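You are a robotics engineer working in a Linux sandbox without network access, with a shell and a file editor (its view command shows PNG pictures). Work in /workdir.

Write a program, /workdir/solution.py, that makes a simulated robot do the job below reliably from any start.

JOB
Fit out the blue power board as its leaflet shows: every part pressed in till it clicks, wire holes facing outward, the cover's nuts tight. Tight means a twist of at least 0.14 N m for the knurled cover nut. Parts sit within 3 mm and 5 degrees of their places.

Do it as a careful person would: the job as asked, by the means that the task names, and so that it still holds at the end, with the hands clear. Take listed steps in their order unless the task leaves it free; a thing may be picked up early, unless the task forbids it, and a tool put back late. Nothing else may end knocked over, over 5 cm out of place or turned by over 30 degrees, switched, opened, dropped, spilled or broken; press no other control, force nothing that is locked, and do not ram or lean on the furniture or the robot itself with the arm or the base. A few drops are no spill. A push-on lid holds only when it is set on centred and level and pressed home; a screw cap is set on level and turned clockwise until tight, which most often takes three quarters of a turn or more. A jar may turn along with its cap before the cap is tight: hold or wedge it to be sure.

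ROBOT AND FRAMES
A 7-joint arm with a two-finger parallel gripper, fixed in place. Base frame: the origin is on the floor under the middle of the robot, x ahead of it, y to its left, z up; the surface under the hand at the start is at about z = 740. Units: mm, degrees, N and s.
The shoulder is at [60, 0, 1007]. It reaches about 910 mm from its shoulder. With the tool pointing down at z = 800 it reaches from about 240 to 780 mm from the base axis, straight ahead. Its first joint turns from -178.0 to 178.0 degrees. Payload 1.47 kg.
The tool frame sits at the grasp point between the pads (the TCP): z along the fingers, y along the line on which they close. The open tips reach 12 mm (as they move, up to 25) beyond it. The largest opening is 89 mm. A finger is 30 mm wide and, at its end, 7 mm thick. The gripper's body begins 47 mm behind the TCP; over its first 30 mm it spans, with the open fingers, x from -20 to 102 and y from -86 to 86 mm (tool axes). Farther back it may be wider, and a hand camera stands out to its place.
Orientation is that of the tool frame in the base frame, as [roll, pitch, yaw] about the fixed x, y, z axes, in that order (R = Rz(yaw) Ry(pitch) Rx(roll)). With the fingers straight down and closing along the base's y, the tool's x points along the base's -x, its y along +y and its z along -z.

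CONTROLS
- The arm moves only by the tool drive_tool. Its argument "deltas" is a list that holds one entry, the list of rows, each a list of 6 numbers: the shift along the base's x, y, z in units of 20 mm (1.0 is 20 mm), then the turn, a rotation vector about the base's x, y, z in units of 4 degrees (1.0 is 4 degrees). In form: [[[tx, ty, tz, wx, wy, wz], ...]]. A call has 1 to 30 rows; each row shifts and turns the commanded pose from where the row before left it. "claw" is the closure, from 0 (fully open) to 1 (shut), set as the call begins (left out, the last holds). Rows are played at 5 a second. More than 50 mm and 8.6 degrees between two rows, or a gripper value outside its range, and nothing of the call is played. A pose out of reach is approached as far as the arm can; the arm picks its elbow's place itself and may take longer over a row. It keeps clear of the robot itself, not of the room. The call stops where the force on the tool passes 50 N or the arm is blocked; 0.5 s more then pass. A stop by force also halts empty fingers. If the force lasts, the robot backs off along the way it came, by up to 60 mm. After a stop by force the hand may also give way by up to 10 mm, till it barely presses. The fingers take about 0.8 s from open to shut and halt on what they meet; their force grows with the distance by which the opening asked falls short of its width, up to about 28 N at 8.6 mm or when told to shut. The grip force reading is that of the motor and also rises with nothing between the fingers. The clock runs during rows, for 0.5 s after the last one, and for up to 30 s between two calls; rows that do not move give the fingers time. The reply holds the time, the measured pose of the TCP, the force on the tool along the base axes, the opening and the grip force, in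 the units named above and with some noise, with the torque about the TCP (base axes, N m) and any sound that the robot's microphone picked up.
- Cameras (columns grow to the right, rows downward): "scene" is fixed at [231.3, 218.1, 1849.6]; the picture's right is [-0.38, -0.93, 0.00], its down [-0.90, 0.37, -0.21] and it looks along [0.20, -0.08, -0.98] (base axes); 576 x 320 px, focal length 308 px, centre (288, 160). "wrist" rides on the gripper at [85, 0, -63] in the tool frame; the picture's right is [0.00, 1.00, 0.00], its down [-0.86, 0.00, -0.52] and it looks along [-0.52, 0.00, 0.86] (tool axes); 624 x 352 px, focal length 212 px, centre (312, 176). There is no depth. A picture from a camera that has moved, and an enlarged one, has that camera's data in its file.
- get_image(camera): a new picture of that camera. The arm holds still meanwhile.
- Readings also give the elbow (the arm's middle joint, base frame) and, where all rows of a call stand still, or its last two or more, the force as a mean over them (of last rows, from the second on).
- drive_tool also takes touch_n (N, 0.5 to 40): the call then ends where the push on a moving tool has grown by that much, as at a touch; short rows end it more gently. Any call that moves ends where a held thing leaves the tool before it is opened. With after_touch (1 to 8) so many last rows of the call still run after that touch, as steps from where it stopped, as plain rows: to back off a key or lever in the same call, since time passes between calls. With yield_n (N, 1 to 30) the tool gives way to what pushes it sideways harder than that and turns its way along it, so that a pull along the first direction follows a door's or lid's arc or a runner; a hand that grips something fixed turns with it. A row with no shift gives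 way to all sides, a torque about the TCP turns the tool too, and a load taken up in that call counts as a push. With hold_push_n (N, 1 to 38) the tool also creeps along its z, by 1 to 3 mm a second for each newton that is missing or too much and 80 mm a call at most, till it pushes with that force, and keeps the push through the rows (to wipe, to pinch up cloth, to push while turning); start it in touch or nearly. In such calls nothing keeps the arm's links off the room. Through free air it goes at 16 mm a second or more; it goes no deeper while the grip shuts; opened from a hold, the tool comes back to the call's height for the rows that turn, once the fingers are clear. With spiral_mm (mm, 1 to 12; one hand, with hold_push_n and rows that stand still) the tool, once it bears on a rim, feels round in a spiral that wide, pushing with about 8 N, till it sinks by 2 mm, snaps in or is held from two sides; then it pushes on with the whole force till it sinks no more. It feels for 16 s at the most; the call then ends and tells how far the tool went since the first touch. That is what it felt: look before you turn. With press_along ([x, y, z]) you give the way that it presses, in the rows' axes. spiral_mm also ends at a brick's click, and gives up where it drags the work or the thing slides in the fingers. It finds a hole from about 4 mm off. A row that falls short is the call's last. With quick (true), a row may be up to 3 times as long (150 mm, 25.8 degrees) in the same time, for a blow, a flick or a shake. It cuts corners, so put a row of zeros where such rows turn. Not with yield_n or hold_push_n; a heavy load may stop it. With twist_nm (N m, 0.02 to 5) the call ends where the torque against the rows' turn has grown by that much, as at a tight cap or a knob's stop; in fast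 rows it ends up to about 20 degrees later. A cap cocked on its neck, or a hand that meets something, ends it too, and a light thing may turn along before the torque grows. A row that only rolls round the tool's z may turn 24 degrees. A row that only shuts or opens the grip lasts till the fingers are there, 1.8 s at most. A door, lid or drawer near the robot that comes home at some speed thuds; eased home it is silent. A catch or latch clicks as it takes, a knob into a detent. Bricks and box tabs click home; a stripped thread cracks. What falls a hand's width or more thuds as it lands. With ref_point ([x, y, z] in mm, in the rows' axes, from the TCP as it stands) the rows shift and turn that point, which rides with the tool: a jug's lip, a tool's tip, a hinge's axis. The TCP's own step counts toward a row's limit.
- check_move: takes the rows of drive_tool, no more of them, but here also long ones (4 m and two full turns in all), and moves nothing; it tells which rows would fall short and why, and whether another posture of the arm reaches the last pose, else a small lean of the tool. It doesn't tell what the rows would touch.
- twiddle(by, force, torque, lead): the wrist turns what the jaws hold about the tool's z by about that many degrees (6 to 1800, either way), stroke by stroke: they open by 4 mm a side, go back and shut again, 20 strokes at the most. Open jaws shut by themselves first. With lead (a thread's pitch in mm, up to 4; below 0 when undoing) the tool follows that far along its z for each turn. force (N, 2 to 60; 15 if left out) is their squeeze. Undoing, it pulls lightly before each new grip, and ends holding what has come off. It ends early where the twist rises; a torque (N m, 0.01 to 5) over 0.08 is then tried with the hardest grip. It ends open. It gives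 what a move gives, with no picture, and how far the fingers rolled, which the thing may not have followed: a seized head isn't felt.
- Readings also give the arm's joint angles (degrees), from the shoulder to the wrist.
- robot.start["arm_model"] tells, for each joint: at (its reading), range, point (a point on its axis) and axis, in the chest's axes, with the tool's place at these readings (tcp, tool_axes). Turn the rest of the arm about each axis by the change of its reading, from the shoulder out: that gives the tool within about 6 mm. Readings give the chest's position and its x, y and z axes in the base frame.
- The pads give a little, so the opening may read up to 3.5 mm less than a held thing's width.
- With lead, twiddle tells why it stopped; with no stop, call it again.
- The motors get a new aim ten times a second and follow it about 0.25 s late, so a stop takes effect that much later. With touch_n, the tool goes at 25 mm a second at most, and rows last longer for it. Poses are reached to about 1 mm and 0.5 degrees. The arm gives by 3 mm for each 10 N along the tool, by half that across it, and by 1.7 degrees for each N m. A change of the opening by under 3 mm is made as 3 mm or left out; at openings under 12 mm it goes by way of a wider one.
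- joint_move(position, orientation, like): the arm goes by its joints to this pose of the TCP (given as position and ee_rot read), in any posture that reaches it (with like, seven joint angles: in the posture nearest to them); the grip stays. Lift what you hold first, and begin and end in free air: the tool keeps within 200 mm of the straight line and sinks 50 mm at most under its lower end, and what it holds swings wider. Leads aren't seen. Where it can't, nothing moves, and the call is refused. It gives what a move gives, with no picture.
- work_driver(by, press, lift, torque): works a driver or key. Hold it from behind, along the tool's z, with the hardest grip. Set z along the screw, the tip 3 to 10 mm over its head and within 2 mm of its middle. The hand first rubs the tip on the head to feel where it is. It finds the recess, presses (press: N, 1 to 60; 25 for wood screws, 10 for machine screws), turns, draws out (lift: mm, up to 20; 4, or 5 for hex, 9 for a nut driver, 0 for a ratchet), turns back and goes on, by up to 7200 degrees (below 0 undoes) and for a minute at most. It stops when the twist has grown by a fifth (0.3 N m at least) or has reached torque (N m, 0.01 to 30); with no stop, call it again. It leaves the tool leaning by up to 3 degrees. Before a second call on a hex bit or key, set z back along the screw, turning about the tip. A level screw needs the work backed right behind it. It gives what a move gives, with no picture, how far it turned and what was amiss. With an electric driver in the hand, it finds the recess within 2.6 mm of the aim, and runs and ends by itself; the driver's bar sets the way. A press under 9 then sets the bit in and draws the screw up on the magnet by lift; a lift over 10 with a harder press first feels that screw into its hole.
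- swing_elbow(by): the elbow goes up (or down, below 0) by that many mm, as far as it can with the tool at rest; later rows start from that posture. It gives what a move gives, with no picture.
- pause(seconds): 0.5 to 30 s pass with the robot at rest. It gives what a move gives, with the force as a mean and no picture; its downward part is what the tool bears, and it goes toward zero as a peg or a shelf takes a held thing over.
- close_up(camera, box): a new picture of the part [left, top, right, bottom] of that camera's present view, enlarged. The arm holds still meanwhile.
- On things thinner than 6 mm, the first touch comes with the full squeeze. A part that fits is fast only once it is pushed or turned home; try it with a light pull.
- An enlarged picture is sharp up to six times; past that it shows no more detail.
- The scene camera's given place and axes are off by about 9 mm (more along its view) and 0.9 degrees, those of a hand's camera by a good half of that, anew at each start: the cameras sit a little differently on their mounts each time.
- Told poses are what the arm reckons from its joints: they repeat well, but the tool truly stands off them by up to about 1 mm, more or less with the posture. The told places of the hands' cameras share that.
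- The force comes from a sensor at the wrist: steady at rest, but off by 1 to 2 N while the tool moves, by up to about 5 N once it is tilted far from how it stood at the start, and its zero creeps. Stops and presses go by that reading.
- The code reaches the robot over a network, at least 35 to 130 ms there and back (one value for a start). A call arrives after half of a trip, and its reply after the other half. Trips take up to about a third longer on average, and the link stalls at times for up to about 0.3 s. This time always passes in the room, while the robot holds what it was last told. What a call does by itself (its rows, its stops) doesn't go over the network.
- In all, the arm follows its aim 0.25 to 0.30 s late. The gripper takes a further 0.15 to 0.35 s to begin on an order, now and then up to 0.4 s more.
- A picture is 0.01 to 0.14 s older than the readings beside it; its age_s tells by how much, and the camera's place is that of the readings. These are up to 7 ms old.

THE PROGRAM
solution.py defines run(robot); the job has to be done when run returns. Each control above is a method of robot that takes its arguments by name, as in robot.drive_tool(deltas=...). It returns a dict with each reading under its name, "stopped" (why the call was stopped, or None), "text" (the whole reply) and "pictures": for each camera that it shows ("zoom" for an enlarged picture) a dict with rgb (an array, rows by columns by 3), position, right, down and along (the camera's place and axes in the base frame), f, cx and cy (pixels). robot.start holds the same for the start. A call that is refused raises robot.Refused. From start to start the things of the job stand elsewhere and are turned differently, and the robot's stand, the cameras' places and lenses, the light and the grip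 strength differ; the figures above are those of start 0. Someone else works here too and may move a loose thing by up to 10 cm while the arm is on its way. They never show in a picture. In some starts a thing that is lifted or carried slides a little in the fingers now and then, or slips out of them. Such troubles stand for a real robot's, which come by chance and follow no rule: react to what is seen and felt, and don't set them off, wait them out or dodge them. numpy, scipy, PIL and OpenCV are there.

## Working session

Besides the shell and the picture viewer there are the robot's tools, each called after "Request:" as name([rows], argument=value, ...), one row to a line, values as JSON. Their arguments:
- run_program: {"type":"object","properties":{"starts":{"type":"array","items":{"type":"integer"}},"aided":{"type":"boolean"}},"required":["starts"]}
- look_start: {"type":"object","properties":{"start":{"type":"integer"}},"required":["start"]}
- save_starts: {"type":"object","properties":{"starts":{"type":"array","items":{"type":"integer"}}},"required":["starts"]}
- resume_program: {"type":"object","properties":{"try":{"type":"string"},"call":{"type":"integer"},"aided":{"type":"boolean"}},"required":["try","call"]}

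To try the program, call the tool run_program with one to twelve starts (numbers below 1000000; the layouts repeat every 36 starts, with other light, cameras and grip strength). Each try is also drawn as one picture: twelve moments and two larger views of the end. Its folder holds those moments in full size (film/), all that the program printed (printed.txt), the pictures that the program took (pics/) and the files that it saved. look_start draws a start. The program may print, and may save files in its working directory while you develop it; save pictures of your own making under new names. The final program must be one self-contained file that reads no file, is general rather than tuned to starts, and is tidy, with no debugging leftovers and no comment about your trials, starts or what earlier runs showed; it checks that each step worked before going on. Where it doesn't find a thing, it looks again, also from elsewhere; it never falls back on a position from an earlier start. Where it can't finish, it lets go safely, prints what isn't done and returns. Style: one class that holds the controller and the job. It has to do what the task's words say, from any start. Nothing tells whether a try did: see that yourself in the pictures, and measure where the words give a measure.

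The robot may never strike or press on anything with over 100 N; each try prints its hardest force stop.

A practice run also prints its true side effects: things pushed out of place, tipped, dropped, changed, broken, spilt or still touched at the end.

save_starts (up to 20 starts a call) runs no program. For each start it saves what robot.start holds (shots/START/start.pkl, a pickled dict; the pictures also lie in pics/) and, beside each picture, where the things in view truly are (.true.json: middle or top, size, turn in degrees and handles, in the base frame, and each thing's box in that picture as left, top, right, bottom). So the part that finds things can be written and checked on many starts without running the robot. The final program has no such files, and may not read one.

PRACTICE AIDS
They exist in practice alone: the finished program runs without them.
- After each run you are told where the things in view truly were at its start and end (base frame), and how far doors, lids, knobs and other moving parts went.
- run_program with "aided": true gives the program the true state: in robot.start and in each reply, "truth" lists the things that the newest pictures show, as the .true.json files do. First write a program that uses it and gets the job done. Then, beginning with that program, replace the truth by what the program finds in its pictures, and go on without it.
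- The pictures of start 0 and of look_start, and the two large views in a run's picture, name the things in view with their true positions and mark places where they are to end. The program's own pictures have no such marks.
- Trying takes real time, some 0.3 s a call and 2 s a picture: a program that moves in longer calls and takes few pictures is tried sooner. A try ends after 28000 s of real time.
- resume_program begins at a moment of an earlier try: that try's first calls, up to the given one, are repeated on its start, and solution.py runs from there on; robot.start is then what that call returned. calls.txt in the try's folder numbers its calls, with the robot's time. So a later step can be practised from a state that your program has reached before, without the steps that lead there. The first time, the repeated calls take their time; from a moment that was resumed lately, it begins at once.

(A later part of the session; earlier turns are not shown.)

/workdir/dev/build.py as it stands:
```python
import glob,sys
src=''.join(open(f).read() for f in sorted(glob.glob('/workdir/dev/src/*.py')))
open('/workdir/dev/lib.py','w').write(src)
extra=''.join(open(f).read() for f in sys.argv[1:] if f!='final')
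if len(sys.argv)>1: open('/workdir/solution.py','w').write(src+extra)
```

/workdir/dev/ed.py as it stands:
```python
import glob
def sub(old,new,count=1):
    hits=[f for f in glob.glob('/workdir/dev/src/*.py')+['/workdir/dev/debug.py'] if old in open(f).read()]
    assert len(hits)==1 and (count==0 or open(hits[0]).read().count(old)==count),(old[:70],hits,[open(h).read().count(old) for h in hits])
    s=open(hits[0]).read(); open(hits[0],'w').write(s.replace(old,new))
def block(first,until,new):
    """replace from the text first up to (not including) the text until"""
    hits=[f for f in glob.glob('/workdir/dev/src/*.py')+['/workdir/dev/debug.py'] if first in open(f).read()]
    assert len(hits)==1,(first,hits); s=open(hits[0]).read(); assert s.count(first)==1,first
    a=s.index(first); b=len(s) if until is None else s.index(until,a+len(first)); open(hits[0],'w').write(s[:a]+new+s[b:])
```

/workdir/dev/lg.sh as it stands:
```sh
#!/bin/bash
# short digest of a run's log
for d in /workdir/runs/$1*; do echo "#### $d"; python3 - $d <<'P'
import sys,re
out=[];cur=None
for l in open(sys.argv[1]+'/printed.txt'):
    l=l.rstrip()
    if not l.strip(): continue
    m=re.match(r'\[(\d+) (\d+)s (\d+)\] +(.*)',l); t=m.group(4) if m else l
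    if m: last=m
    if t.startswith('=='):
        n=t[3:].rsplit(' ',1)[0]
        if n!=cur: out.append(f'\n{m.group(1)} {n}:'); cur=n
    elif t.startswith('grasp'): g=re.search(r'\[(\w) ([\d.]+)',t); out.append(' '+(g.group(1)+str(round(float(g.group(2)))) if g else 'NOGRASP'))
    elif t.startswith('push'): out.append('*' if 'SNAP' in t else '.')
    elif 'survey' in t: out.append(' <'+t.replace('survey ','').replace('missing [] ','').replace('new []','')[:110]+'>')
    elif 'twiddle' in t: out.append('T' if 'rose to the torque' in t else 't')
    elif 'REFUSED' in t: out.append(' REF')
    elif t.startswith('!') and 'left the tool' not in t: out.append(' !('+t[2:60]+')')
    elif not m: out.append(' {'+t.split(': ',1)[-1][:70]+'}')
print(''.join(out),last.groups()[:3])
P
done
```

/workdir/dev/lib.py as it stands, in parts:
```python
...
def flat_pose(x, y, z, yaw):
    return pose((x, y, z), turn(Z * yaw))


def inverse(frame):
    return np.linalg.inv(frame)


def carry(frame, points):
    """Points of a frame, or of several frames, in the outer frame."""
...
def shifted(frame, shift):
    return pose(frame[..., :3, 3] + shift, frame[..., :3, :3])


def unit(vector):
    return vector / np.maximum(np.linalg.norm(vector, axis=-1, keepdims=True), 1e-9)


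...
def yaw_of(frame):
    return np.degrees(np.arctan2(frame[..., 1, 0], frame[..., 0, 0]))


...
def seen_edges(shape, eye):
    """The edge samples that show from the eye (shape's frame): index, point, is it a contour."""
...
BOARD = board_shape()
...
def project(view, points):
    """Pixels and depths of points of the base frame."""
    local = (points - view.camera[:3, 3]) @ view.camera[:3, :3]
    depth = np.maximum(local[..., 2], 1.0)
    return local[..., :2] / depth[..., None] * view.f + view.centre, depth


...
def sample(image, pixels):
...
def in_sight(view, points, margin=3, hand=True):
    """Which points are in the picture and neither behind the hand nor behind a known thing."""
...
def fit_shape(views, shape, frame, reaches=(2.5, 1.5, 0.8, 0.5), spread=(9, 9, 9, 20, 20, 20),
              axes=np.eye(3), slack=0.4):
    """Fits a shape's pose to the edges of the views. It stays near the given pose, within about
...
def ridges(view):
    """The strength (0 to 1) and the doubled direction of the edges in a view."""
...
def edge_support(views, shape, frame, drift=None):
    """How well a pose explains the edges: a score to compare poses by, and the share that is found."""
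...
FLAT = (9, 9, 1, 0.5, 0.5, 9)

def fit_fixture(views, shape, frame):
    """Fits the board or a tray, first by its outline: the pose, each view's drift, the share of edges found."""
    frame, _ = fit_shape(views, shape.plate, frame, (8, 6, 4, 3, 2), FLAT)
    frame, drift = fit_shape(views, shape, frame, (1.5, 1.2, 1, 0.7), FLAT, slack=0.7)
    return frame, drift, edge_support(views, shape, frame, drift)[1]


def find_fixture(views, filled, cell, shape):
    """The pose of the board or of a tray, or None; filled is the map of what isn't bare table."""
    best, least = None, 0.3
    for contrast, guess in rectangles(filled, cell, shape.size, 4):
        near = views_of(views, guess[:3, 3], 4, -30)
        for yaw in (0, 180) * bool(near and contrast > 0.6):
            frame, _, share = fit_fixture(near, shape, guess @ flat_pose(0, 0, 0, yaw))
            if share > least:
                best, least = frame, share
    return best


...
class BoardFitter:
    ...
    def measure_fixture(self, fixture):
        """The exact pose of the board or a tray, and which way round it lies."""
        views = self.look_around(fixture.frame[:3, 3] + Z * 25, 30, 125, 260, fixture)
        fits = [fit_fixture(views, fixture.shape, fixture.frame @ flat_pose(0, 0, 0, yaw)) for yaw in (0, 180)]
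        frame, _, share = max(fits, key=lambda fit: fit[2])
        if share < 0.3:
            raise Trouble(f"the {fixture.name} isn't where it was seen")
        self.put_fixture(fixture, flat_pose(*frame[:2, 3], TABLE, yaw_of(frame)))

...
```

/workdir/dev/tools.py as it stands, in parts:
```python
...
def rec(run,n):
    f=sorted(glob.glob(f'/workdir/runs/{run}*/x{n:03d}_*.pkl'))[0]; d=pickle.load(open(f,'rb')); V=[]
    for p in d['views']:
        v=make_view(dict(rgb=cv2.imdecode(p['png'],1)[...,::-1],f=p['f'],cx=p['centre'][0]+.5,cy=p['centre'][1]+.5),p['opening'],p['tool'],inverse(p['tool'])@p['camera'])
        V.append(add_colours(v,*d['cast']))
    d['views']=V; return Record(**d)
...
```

```bash
cd /workdir; dev/lg.sh 020
```

```text
#### /workdir/runs/020_start14

0 purple fuse: <x001 > L14 {the jaws didn't get it} S7 S8 F3 {it has turned in the fingers} L15 L14 S15 S15 F2..*
445 orange fuse: S11 S9 REF F2*
577 brown fuse: L13 S9 F3*
697 red fuse: S15 {the jaws didn't get it} L20 {the jaws didn't get it}
748 blue fuse: L16 S11 S15 S15 S12 S12 S12 F2*
1061 yellow fuse: S12 S9 {it isn't where it was seen} <x113 new [[red fuse [609 -113 747]] [yellow fuse [575 -206 748]] [cover [673 105 740]] [right nut [547 -85 748> S15 F4.. {it doesn't stand in its socket} L15 S15 F1..
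1442 red fuse: L18 {it doesn't look as it did} L20 {the jaws didn't get it} L21 S11 F4 {it has turned in the fingers} F2*
1632 cover: F1.
1684 left nut: F2.ttTT
1741 right nut: F2.tTT
1799 black relay: S8 S7 F1*
1910 grey relay: S8 F1*
2005 yellow relay: S8 REF F1*
2098 teal relay: L10 S7 F1*
2227 buzzer: S5 F2 F2 F2 F2 F2 F2 F2 F2 F2 F2 F2
2662 module: S6 S6 {it doesn't look as it did} S8 F1*
2807 6 pole terminal: S7 S10 {it isn't where it was seen} <x296 new [[buzzer [357 309 744]] [6 pole terminal [314 -353 747]]]> L10 S12 {it isn't where it was seen} <x306 new [[6 pole terminal [312 -353 748]]]> L13 {it doesn't look as it did} {it isn't where it was seen} <x310 new [[6 pole terminal [369 -298 747]]]> L13 S16 L16 S18
3286 2 pole terminal: L11 S9 S7 F1..*
3474 4 pole terminal: S9 S10 L10 S12 {it isn't where it was seen} <x363 new [[6 pole terminal [342 -332 747]] [4 pole terminal [365 -218 747]]]> L13 S15 {it isn't where it was seen} <x373 new [[4 pole terminal [363 -235 747]]]> L16 K17 K17 K20
3955 3 pole terminal: L10 S6 S10 S10 {the jaws didn't get it} S12 {the jaws didn't get it}
4107 5 pole terminal: S8 S7 {the jaws didn't get it} S10 {the jaws didn't get it}
4193 3 pole terminal: S14 {it isn't where it was seen} <x419 new [[3 pole terminal [412 229 748]]]> L16 S12 S16 K14 K18
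4464 5 pole terminal: S12 {the jaws didn't get it} S12 {the jaws didn't get it} S13 {the jaws didn't get it} L13 S13 {the jaws didn't get it} S15 {the jaws didn't get it} {it isn't where it was seen} <x455 new [[5 pole terminal [377 -117 747]]]> S11 {the jaws didn't get it} S12 {the jaws didn't get it} {buzzer, 6 pole terminal, 4 pole terminal, 3 pole terminal, 5 pole term} ('4716', '6713', '7919')
#### /workdir/runs/020_start27

0 purple fuse: <x001 > L20 {the jaws didn't get it} {it isn't where it was seen} <x005 new [[purple fuse [527 -194 748]] [cover [673 -9 740]] [black relay [697 212 754]] [3 pole terminal [640 > S11 S9 F3 {it slipped out of the fingers} <x019 new [[purple fuse [554 55 760]] [cover [673 -9 740]] [buzzer [676 -539 764]]]> L15 S13 F2.. {it doesn't stand in its socket} S16 F2. {it doesn't stand in its socket} L18 S18
614 orange fuse: L20 {the jaws didn't get it} L19 {the jaws didn't get it}
660 brown fuse: S9 S9 S9 S9 S9 S9 S9 F2*
985 red fuse: L14 S13 S15 {it doesn't look as it did} L18 S12 S12 S12 S12 S12 F1*
1346 blue fuse: L11 S9 F4 {it doesn't look as it did} F5 {the jaws didn't get it}
1453 yellow fuse: S9 F9 {it has turned in the fingers} F3*
1581 orange fuse: S13 {the jaws didn't get it} {it isn't where it was seen} <x159 new [[purple fuse [559 -313 757]] [orange fuse [456 -332 741]] [blue fuse [568 -207 748]] [cover [673 -9 > L19 S9 F3 {it slipped out of the fingers} <x170 new [[orange fuse [592 -214 751]] [cover [673 -9 740]]]> F3 {it has turned in the fingers} L18 S15 S15 F8 {the jaws didn't get it}
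1962 blue fuse: L17 S16 {it isn't where it was seen} <x200 new [[orange fuse [601 -214 758]] [blue fuse [436 -120 742]] [cover [673 -9 740]]]> S16 F6 {the jaws didn't get it} F6 {the jaws didn't get it} F7*
2217 cover: F1.
2257 left nut: F6.ttTT
2329 right nut: F2 {it slipped out of the fingers} <x228 new [[orange fuse [601 -215 762]] [right nut [500 -161 741]]]> F3.ttTT
2463 black relay: S6 F1 F1 F1*
2626 grey relay: S6 F1*
2714 yellow relay: L10 S6 F1*
2836 teal relay: S6 F1..*
2949 buzzer: {it isn't where it was seen} <x286 new [[buzzer [678 -541 760]] [6 pole terminal [708 -287 747]]]> {it isn't where it was seen} <x288 new [[buzzer [707 280 744]]]> S5 {it slipped out of the fingers} <x292 new [[buzzer [708 280 745]]]> F6*
3166 module: F1*
3211 6 pole terminal: S10 S10 {it isn't where it was seen} <x312 new [[6 pole terminal [378 -188 748]]]> L10 S13 S12 {it isn't where it was seen} <x326 new [[6 pole terminal [384 -192 748]]]> S15 {it isn't where it was seen} <x332 new [[6 pole terminal [389 -197 748]] [2 pole terminal [845 181 780]]]> L16 K17 K17
3700 2 pole terminal: {it isn't where it was seen} <x346 new [[orange fuse [601 -217 764]] [2 pole terminal [668 -560 755]]]> {it isn't where it was seen} <x348 new [[2 pole terminal [621 -570 751]]]> {that is the 4 pole terminal} {that is the 4 pole terminal} {it isn't where it was seen} <x352 new [[2 pole terminal [572 -562 776]]]> {it isn't where it was seen} <x354 new [[2 pole terminal [650 -569 750]]]> {it isn't where it was seen} <x356 new [[2 pole terminal [669 -561 752]]]> {it isn't where it was seen} <x358 new [[2 pole terminal [675 -576 753]]]> {that is the 4 pole terminal} {that is the 4 pole terminal} {it isn't where it was seen} <x362 new [[2 pole terminal [752 -353 746]]]> {that is the 3 pole terminal}
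4113 4 pole terminal: S6 {it isn't where it was seen} <x369 new [[4 pole terminal [329 -335 748]]]> S10 {it isn't where it was seen} <x375 new [[4 pole terminal [314 -349 748]]]> L10 S12 L13 S16 S15 S16 {it isn't where it was seen} <x401 new [[4 pole terminal [312 -352 747]]]> K17
4602 3 pole terminal: S7 {it isn't where it was seen} <x411 new [[3 pole terminal [349 288 748]]]> L10 S10 {it isn't where it was seen} <x421 new [[3 pole terminal [350 312 748]]]> L13 S15 S14 {it isn't where it was seen} <x435 new [[orange fuse [601 -216 763]] [3 pole terminal [341 330 749]]]> K17 K18 L20
5112 5 pole terminal: L10 S6 {it isn't where it was seen} <x457 new [[5 pole terminal [655 -567 758]]]> {it isn't where it was seen} <x459 new [[5 pole terminal [379 -106 747]]]> S10 {it isn't where it was seen} <x465 new [[5 pole terminal [388 -107 747]]]> S12 L13 F1..* {purple fuse, orange fuse, 6 pole terminal, 2 pole terminal, 4 pole ter} ('5524', '7732', '9071')
#### /workdir/runs/020_start28

0 purple fuse: <x001 > L11 S11 S9 F4 {the jaws didn't get it} F2... {it doesn't go in} F1.*
363 orange fuse: S9 F3..*
471 brown fuse: L14 {the jaws didn't get it} L14 {the jaws didn't get it}
523 red fuse: S9 S12 {it isn't where it was seen} <x055 new [[brown fuse [570 -457 742]] [red fuse [517 -412 747]] [blue fuse [574 -298 748]] [yellow fuse [400 -> L16 L14 S15 F1..*
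845 blue fuse: L20 S11 F3.. {it doesn't go in} F4 {the jaws didn't get it} F3......*
1141 yellow fuse: S9 F3.*
1244 brown fuse: L18 {it slipped out of the fingers} <x117 new [[brown fuse [321 -383 742]] [cover [379 -6 740]] [grey relay [623 -563 795]]]> S9 F3..*
1421 cover: F1.
1459 left nut: F2....... {it doesn't go in} F2...ttTT
1675 right nut: F4....... {it doesn't go in} F2.....ttTT {it isn't tight on the cover} F2 {it slipped out of the fingers} <x180 missing [right nut] > <x181 missing [right nut] new [[black relay [428 210 753]] [grey relay [517 77 759]] [2 pole terminal [665 -254> REF <x182 missing [right nut] > {it isn't to be seen} <x183 new [[right nut [535 -169 776]]]> F2 {it doesn't look as it did} F2 {it slipped out of the fingers}
2149 black relay: <x188 missing [right nut] > S6 F1....... {it doesn't go in} F1....... {it doesn't go in} F1....... {it hasn't clicked home} {it isn't where it was seen} <x232 missing [right nut] new [[black relay [690 -31 754]]]> L10 L13 K15 L16 S15 F1.... {it hasn't clicked home} F1....... {it doesn't go in}
3143 grey relay: F1....... {it doesn't go in} F1.... {it doesn't stand in its socket} F1....... {it doesn't go in} F1...*
3587 yellow relay: S6 F1....... {it doesn't go in} F1.... {it doesn't stand in its socket} F1 {the jaws didn't get it} F1 {the jaws didn't get it}
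3907 teal relay: S7 F1....... {it hasn't clicked home} F1....... {it doesn't go in} F1 {it slipped out of the fingers} <x380 missing [right nut] new [[teal relay [503 159 759]]]> F1....... {it doesn't go in} F1.. !(drive_tool [] stopped in row 3: the force on the tool pass).. {it doesn't stand in its socket} F1........ {it hasn't clicked home} F1....... {it hasn't clicked home} F3... {it hasn't clicked home} F2 {the jaws didn't get it} F2..... {it hasn't clicked home} F1 !(drive_tool [] stopped in row 3: the force on the tool pass)... {it hasn't clicked home}
5223 yellow relay: F1....... {it doesn't go in} F1....... {it doesn't go in} F1. {it doesn't go in} {it isn't where it was seen} <x490 missing [right nut] new [[yellow relay [356 294 754]] [teal relay [412 243 753]]]> L10 L13 K15
5736 buzzer: S8 S8 F4 REF REF REF..... {it hasn't clicked home} {it isn't where it was seen} <x522 missing [right nut] new [[buzzer [497 -208 754]]]> L12 L13 S13 F1 {the hand met something on its way down} <x539 missing [right nut] new [[buzzer [680 -571 754]]]> {it isn't where it was seen} <x541 missing [right nut] new [[buzzer [322 -415 749]]]> K15 F1 {the hand met something on its way down} <x550 missing [right nut] new [[buzzer [331 -421 747]]]> F1
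6409 module: F1....... {it doesn't go in} F1......*
6682 6 pole terminal: L10 S6 {the jaws didn't get it} S9 {the jaws didn't get it}
6772 2 pole terminal: L13 S7 S7 F1....... {it doesn't go in} F1....... {it doesn't go in} F1....... {it doesn't go in} F1....... {it doesn't go in} F1....... {it doesn't go in} F1....... {it doesn't go in} F1....... {it doesn't go in} F1....... {it doesn't go in} F1....... {it doesn't go in}
8072 4 pole terminal: L10 S8 F1....... {it doesn't go in} F1....... {it doesn't go in} F1....... {it doesn't go in} F1....... {it doesn't go in} F1... {it hasn't clicked home} F1....... {it doesn't go in} F1....... {it doesn't go in} F1....... {it doesn't go in} F1 {the board isn't where it was} <x829 missing [right nut] new [[buzzer [319 -418 743]]]> F1....... {it doesn't go in}
9400 3 pole terminal: S7 {it isn't where it was seen} <x848 missing [right nut] new [[3 pole terminal [625 -640 782]]]> {that is the 5 pole terminal} {that is the 5 pole terminal} {it isn't where it was seen} <x852 missing [right nut] new [[3 pole terminal [571 -651 768]]]> {that is the 5 pole terminal} {that is the 5 pole terminal} {that is the 5 pole terminal} {that is the 5 pole terminal} {that is the 5 pole terminal} {that is the 5 pole terminal} {that is the 5 pole terminal}
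9652 5 pole terminal: {that is the 6 pole terminal} {that is the 6 pole terminal} {that is the 6 pole terminal} {that is the 6 pole terminal} NOGRASP {the jaws can't get at it} {that is the 6 pole terminal} {that is the 6 pole terminal} {that is the 6 pole terminal} {that is the 6 pole terminal} {that is the 6 pole terminal} {that is the 6 pole terminal} {it isn't where it was seen}
9806 6 pole terminal: <x872 missing [right nut] new [[5 pole terminal [580 -646 773]]]> S11 {the jaws didn't get it} S12 {the jaws didn't get it} S13 {the jaws didn't get it} L13 S13 {the jaws didn't get it} S16 {the jaws didn't get it} L16 S14 {the jaws didn't get it} S16 {the jaws didn't get it} {right nut, black relay, yellow relay, teal relay, buzzer, 6 pole termi} ('10091', '13617', '20727')
#### /workdir/runs/020_start3

0 purple fuse: <x001 > S9 F2.*
177 orange fuse: L13 S9 S9 F2 {it doesn't look as it did} F4...*
397 brown fuse: S10 S9 F3. {it doesn't stand in its socket} S13 F3 {the jaws didn't get it} F3 {the jaws didn't get it}
600 red fuse: L13 S9 F3 {the jaws didn't get it} F3 {the jaws didn't get it}
722 blue fuse: S11 {it isn't where it was seen} <x073 missing [blue fuse] new [[red fuse [593 -216 750]] [cover [619 -39 740]]]> <x074 missing [blue fuse] new [[cover [619 -39 740]]]> REF <x075 missing [blue fuse] new [[cover [619 -39 740]]]> {it isn't to be seen} <x076 missing [blue fuse] new [[cover [619 -39 740]]]> <x077 missing [blue fuse] new [[cover [619 -39 740]]]> REF <x078 missing [blue fuse] new [[cover [619 -39 740]]]> {it isn't to be seen}
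1026 yellow fuse: S9 S9 S9 F3....*
1235 brown fuse: F6.. {it hasn't clicked home} S16 F3....*
1424 red fuse: F2*
1470 cover: F1.
1509 left nut: F2.ttTT
1577 right nut: F2.ttTT
1640 black relay: S6 F1*
1721 grey relay: L10 S6 F1 F1*
1885 yellow relay: L10 S6 F1*
2008 teal relay: S6 F1*
2092 buzzer: S5 F1 F1 F1 F1 F1 F1 F1 F1 F1 F1 F1
2544 module: F1*
2594 6 pole terminal: S7 S6 {it isn't where it was seen} <x252 missing [blue fuse] new [[buzzer [367 297 745]] [6 pole terminal [339 -331 747]]]> S10 F1..
2824 2 pole terminal: S7 F1..*
2938 4 pole terminal: L10 S6 {it isn't where it was seen} <x284 missing [blue fuse] new [[4 pole terminal [356 -306 747]]]> S9 {it isn't where it was seen} <x290 missing [blue fuse] new [[4 pole terminal [334 -332 747]]]> S12 S12 S13 S13 S13 S13 S12
3430 3 pole terminal: S6 S10 S10 S12 K14 L16 S16 {it isn't where it was seen} <x348 missing [blue fuse] new [[3 pole terminal [374 -209 747]]]> L16 S18 F1.. {it doesn't go in} F1....*
3996 5 pole terminal: S6 {it isn't where it was seen} <x379 missing [blue fuse] new [[5 pole terminal [352 -230 748]]]> S10 S10 S10 S12 S12 S12 S13 S12 {it isn't where it was seen} <x413 missing [blue fuse] new [[5 pole terminal [363 -242 747]]]> S16 {blue fuse, buzzer, 4 pole terminal, 5 pole terminal} ('4493', '6616', '8182')
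```

```bash
cd /workdir/runs && grep -h mount 020*/printed.txt; awk -F'[][ ]' '$2>=2200 && $2<=2420' 020_start28/printed.txt | cut -c1-170 | head -44; grep ' board ' 020_start28/printed.txt | awk '{print $1,$6,$7,$8,$11,$12}' | head -24 | paste - - -
```

```text
[7 10s 8] mount [-2.4 1 -2] [-0.2 -0.5 -0.1] 0.63
[57 82s 146] mount [-2.8 0.6 -2.2] [-0.4 -0.2 -0.3] 0.93
[7 10s 7] mount [-2.2 1.1 6.9] [0.2 -0.3 0.3] 0.92
[57 85s 135] mount [-2.8 1.2 6] [0.3 0.2 0.3] 0.97
[7 10s 8] mount [6 1.2 0.3] [0.3 1.1 0.1] 0.81
[57 89s 142] mount [6.5 1.5 2] [0.4 0.4 0.1] 0.95
[9 12s 12] mount [3.1 3.2 -14.1] [0.2 -0 0.7] 0.76
[59 88s 136] mount [3 2.9 -13.9] [0.1 -0.1 0.5] 0.96
[2202 3346s 4621] x189 insp black relay [434.8 207.2 753.6] up [1 0 -0.02] low -0.82 sc 253.68 0.68 0.69 lead 32.31 shade [-0.01 0 -0.92]
[2202 3346s 4623] grasp black relay [S 6 tilt 55 w 28 38.1 jaws [0 -1 -0]]
[2208 3362s 4635] x190 last [0.5 -0.4 0] [0 0 0.3] 0.74
[2212 3368s 4640]   touch False [-0 0.7 0.4] [-0.8 -1.9 0.9]
[2213 3370s 4642]   shut 28.1 [-0.7 -1.9 1]
[2216 3372s 4646] x191 held [-1.2 -0 1] [-0.1 -0.9 -0] 0.76
[2222 3382s 4658] x192 held [0.1 -0.1 -0.2] [-0.2 -0.2 -0.1] 0.76
[2227 3389s 4667]   touch True [-0 -0.1 2] [-0.2 -0.7 0.3]
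[2227 3389s 4667]   let go [388.1 264.1 751.5] tilt 34.9
[2229 3393s 4669] == black relay 2
[2239 3405s 4682] x193 insp black relay [387.5 264 757.7] up [-0 -0 1] low -0.36 sc 281.12 0.66 0.75 lead 17.71 shade [-0.01 -0.01 -0.84]
[2239 3405s 4683] grasp black relay [F 0.6 tilt 0 w 28 38.1 jaws [1 0 0]]
[2245 3420s 4693] x194 last [0.3 0.7 0] [-0 -0 -0.3] 0.7
[2247 3425s 4697]   touch False [-0.4 0.1 -0.5] [-0.4 -1.3 0.6]
[2248 3427s 4698]   shut 28.1 [-0.2 -1.1 0.7]
[2251 3429s 4702] x195 held [-0.5 0 1.5] [-0.2 0.6 -0] 0.82
[2255 3437s 4714] x196 held [-0.2 0 0.4] [0.2 0.7 0.1] 0.8
[2255 3437s 4714] x197 board [-1.4 0.2 0.2] [0 0 -0.7] 0.32
[2259 3442s 4727]   touch True [0.8 -0.2 12.6] [-0.2 -1.2 0.3]
[2265 3450s 4746]   push 10.8:3 10.8:5 10.9:9 10.9:12 10.8:15 no snap 10.9 [0 -1.1 3]
[2267 3451s 4750] x198 held [-0.2 0 -0.1] [0.1 -0.5 -0.1] 0.77
[2274 3459s 4767]   touch True [0.1 -0.4 12.4] [-0 -1.2 0.3]
[2280 3467s 4788]   push 10.8:3 10.8:6 10.7:9 10.7:12 10.7:15 no snap 10.8 [0 -1.6 3]
[2282 3468s 4791] x199 held [-0 -0 -0] [0 -0.1 -0.2] 0.76
[2289 3476s 4809]   touch True [0.6 0.3 12.7] [-0 -1.1 0.2]
[2295 3484s 4829]   push 10.7:3 10.7:6 10.7:10 10.7:13 10.6:16 no snap 10.8 [0.4 -0.5 3.2]
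[2297 3485s 4833] x200 held [-0.1 0 0] [0 0 0.1] 0.74
[2301 3491s 4845]   touch True [0.5 0 12.7] [-0.1 -1.2 0.1]
[2306 3497s 4863]   push 10.8:2 10.8:6 10.8:10 10.8:13 no snap 10.8 [-0 -1.2 3.4]
[2308 3498s 4867] x201 held [-0 0 0] [-0.1 0.2 0.2] 0.74
[2315 3507s 4887]   touch True [-0.4 0.1 12.5] [-0.1 -1.2 0.1]
[2321 3514s 4909]   push 10.7:3 10.6:6 10.8:9 10.8:12 10.8:15 no snap 10.5 [-0.4 -1.2 3]
[2323 3516s 4912] x202 held [-0.2 -0 0] [0.2 -0.2 0] 0.76
[2330 3524s 4931]   touch True [0.4 0.1 11.9] [-0.2 -1.3 0.4]
[2336 3532s 4954]   push 10.8:2 10.7:6 10.8:9 10.8:12 10.8:16 no snap 10.8 [-0.1 -1.3 1.7]
[2338 3533s 4958] x203 held [-0.9 -0 0.3] [-0.1 -3.3 -0.2] 0.73
[2345 3541s 4980]   touch True [0.6 0.2 12.6] [-0.1 -1.3 0.2]
[2351 3549s 5001]   push 10.7:3 10.6:6 10.6:10 10.6:13 10.6:16 no snap 10.6 [-0.6 -1.1 3.2]
[2353 3550s 5005] x204 held [0 0 -0.1] [0 0.1 -0.1] 0.75
[2357 3556s 5014] x205 held [-0 -0.1 0.3] [-0 1.7 0.5] 0.75
[2363 3564s 5023]   touch False [0.1 0.2 -0.2] [-0.4 -1.4 0.3]
[2363 3564s 5023]   let go [360 -303.8 749.3] tilt 0.45
[2366 3568s 5026] == black relay 3
[2374 3578s 5036] x206 insp black relay [361.6 -306.2 758.2] up [-0.02 0.01 1] low -0.13 sc 266.12 0.68 0.72 lead 11.97 shade [-0.03 0 -0.98]
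[243 [-0.6 -0.5 -0.1] -0.1] 0.43	[324 [-0.9 -0.4 -0.1] -0.1] 0.42	[426 [-0.8 -0.3 -0.2] -0.1] 0.42
[798 [-0.9 -0.1 -0.2] 0] 0.37	[947 [-0.5 -0.3 -0] -0] 0.4	[1042 [-0.7 -0.1 -0.2] 0.1] 0.4
[1206 [-1 -0.3 -0.1] 0.2] 0.38	[1377 [-1.5 -0.3 -0.2] -0] 0.44	[1450 [-1.3 0.3 0.1] 0.1] 0.62
[1488 [-0.8 -0.3 0.5] -0.5] 0.25	[1613 [-1 -0.1 0] 0] 0.75	[1701 [0.8 -0.7 0] -0.5] 0.43
[1829 [-0.3 -0.6 -0] -0.3] 0.32	[2255 [-1.4 0.2 0.2] -0.7] 0.32	[2393 [-1.2 -0.1 0.1] -0.5] 0.31
[2535 [-1.1 -0.1 0.2] -0.6] 0.33	[2925 [-0.9 0.3 0] -0.6] 0.52	[3031 [-1.3 0.4 0.2] -0.8] 0.32
[3168 [-0.8 -0.7 0.1] -0.4] 0.41	[3299 [-1.1 -0.4 0.2] -0.4] 0.38	[3394 [-0.7 -0.5 0.1] -0.5] 0.41
[3528 [-0.8 -0.6 0.1] -0.4] 0.38	[3652 [-0.7 0.4 0.1] -0.8] 0.34	[3796 [-0.9 0 0] -0.7] 0.32
```

```bash
cd /workdir/runs/020_start28 && python3 -c "
import cv2,numpy as np,glob
f=[glob.glob('x%03d_*.jpg'%n)[0] for n in (197,198)]+sorted(glob.glob('x*_board.jpg'))[0:9:8]
I=[cv2.imread(n) for n in f]; print(f)
cv2.imwrite('/tmp/a.png',np.vstack([np.hstack(I[:2]),np.hstack(I[2:])]))"
```

```text
['x197_board.jpg', 'x198_held.jpg', 'x020_board.jpg', 'x133_board.jpg']
```

View /tmp/a.png

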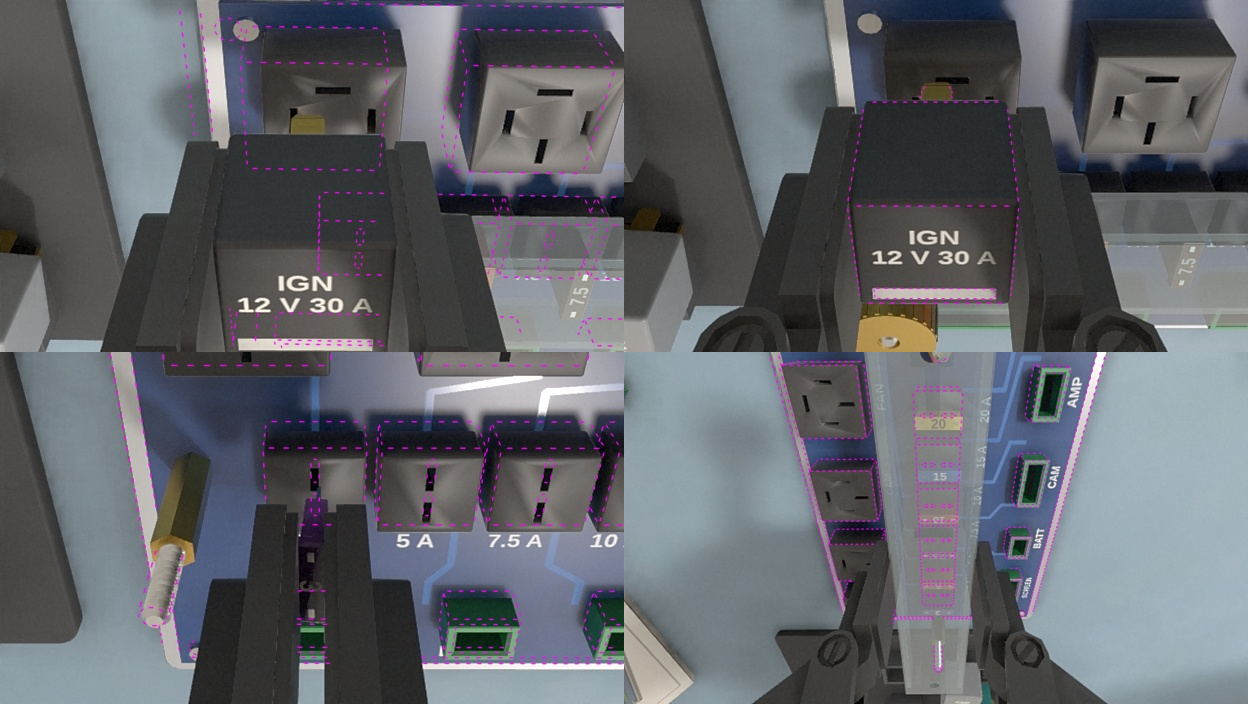

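```bash
cd /workdir/dev && export OMP_NUM_THREADS=1 OPENBLAS_NUM_THREADS=1 && python3 - <<'E'
from ed import *
sub('''def fit_fixture(views, shape, frame):
    """Fits the board or a tray, first by its outline: the pose, each view's drift, the share of edges found."""
    frame, _ = fit_shape(views, shape.plate, frame, (8, 6, 4, 3, 2), FLAT)
    frame, drift = fit_shape(views, shape, frame, (1.5, 1.2, 1, 0.7), FLAT, slack=0.7)
    return frame, drift, edge_support(views, shape, frame, drift)[1]
''','''def likely_shifts(views, shape, frame, radius, count):
    """Tries all level shifts of a pose up to radius, and returns the poses that meet the most edges."""
    line = np.linspace(-radius, radius, 29)
    shifts, total = np.stack(np.meshgrid(line, line, [0.0], indexing="ij"), -1).reshape(-1, 3), 0
    for view in views:
        index, points, _ = seen_edges(shape, carry(inverse(frame), view.camera[:3, 3]))
        points = carry(frame, points)
        good = np.flatnonzero(in_sight(view, points))
        good = good[::len(good) // 400 + 1]
        pixels, depth = project(view, points[good] + shifts[:, None])
        way = unit(project(view, points[good] + shape.tangent[index[good]] @ frame[:3, :3].T)[0] - project(view, points[good])[0])
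        ridge, direction = ridges(view)
        blur = max(0.7, 0.5 * (line[1] - line[0]) * view.f / np.median(depth)) if len(good) else 1
        field = np.dstack([ridge * np.cos(direction), ridge * np.sin(direction)])
        field = sample(cv2.GaussianBlur(field, (0, 0), blur), pixels)
        total = total + np.sum(field * np.c_[way[:, 1] ** 2 - way[:, 0] ** 2, -2 * way[:, 0] * way[:, 1]], (1, 2))
    total = total.reshape(len(line), -1)
    tops = np.where(total >= ndimage.maximum_filter(total, 3), total, -np.inf).ravel()
    return shifted(frame, shifts[np.argsort(-tops)[:count]])


def fit_fixture(views, shape, frame, radius=14, spread=FLAT):
    """Fits the board or a tray near a pose: the best pose, and the share of its edges that show."""
    fits = [fit_shape(views, shape, start, (2, 1.5, 1.2, 1, 0.7, 0.5), spread, slack=0.7)
            for start in [frame, *likely_shifts(views, shape, frame, radius, 4)]]
    frame, drift = max(fits, key=lambda fit: edge_support(views, shape, *fit)[0])
    return frame, edge_support(views, shape, frame, drift)[1]
''')
sub('''            frame, _, share = fit_fixture(near, shape, guess @ flat_pose(0, 0, 0, yaw))
''','''            rough, _ = fit_shape(near, shape.plate, guess @ flat_pose(0, 0, 0, yaw), (8, 6, 4, 3, 2), FLAT)
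            frame, share = fit_fixture(near, shape, rough, 10)
''')
sub('''        frame, _, share = max(fits, key=lambda fit: fit[2])
''','''        frame, share = max(fits, key=lambda fit: fit[1])
''')
E
python3 build.py; python3 - <<'E'
from tools import *
for run in ('020_start28','020_start3','020_start14','020_start27'):
    out=[]; t=time.time()
    fs=sorted(glob.glob(f'/workdir/runs/{run}/x*_board.pkl'))
    for f in fs[::3 if len(fs)>30 else 2][:13]:
        n=int(os.path.basename(f)[1:4]); d=rec(run,n); v=d.views[0]
        fr,sh=fit_fixture([v],BOARD,d.prior,14,(3,3,.3,.2,.2,1.5))
        out.append(f"{n}:{fr[0,3]:.1f},{fr[1,3]:.1f},{yaw_of(fr):.1f}|{d.prior[1,3]:.1f}({sh:.2f})")
    print(run,round((time.time()-t)/len(out),1),*out)
E
```

```text
020_start28 0.1 20:535.5,-103.5,-90.1|-103.0(0.72) 72:535.5,-103.2,-90.0|-103.0(0.71) 112:535.9,-103.3,-90.1|-103.0(0.70) 138:536.0,-104.6,-90.2|-103.0(0.68) 172:536.0,-104.2,-89.9|-103.0(0.62) 223:533.3,-112.5,-90.2|-108.4(0.42) 279:533.6,-112.8,-90.1|-108.4(0.44) 314:533.6,-112.7,-90.1|-108.4(0.45) 356:534.6,-96.4,-90.1|-108.4(0.29) 398:534.6,-93.9,-89.7|-108.4(0.28) 432:534.6,-114.3,-90.0|-108.4(0.37) 460:535.3,-111.3,-89.9|-108.4(0.26) 515:535.1,-112.9,-90.2|-108.4(0.42)
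020_start3 0.1 10:370.7,47.5,-83.9|47.9(0.71) 46:370.1,47.9,-83.8|47.9(0.67) 104:370.0,47.8,-83.8|47.9(0.64) 124:370.2,48.0,-83.9|47.9(0.66) 134:370.0,47.5,-84.1|47.9(0.67) 150:370.4,48.0,-83.9|47.9(0.66) 180:369.4,47.5,-84.1|47.9(0.34) 242:369.5,48.6,-84.0|47.9(0.44) 272:369.5,48.2,-84.0|47.9(0.64) 369:369.8,47.9,-84.2|47.9(0.40)
020_start14 0.1 16:465.9,94.5,-170.7|93.4(0.71) 53:466.1,92.7,-170.6|93.4(0.67) 103:466.2,93.9,-170.7|93.4(0.66) 137:466.0,93.8,-170.7|93.4(0.66) 162:466.1,94.0,-170.7|93.4(0.63) 172:466.1,93.2,-170.7|93.4(0.34) 192:465.7,95.0,-171.1|93.4(0.42) 210:464.4,101.7,-170.8|93.4(0.34) 286:466.1,93.3,-171.0|93.4(0.38)
020_start27 0.1 18:555.0,-16.3,-88.6|-15.4(0.74) 43:555.4,-16.0,-88.6|-15.4(0.75) 128:555.5,-16.0,-88.5|-15.4(0.72) 155:555.4,-15.8,-88.6|-15.4(0.69) 213:556.0,-16.4,-88.6|-15.4(0.68) 223:555.4,-15.3,-88.6|-15.4(0.79) 251:553.9,-16.3,-88.8|-15.4(0.47) 273:554.3,-16.3,-88.8|-15.4(0.34) 297:554.7,-16.2,-88.6|-15.4(0.39) 478:554.4,-16.3,-88.6|-15.4(0.59)
```

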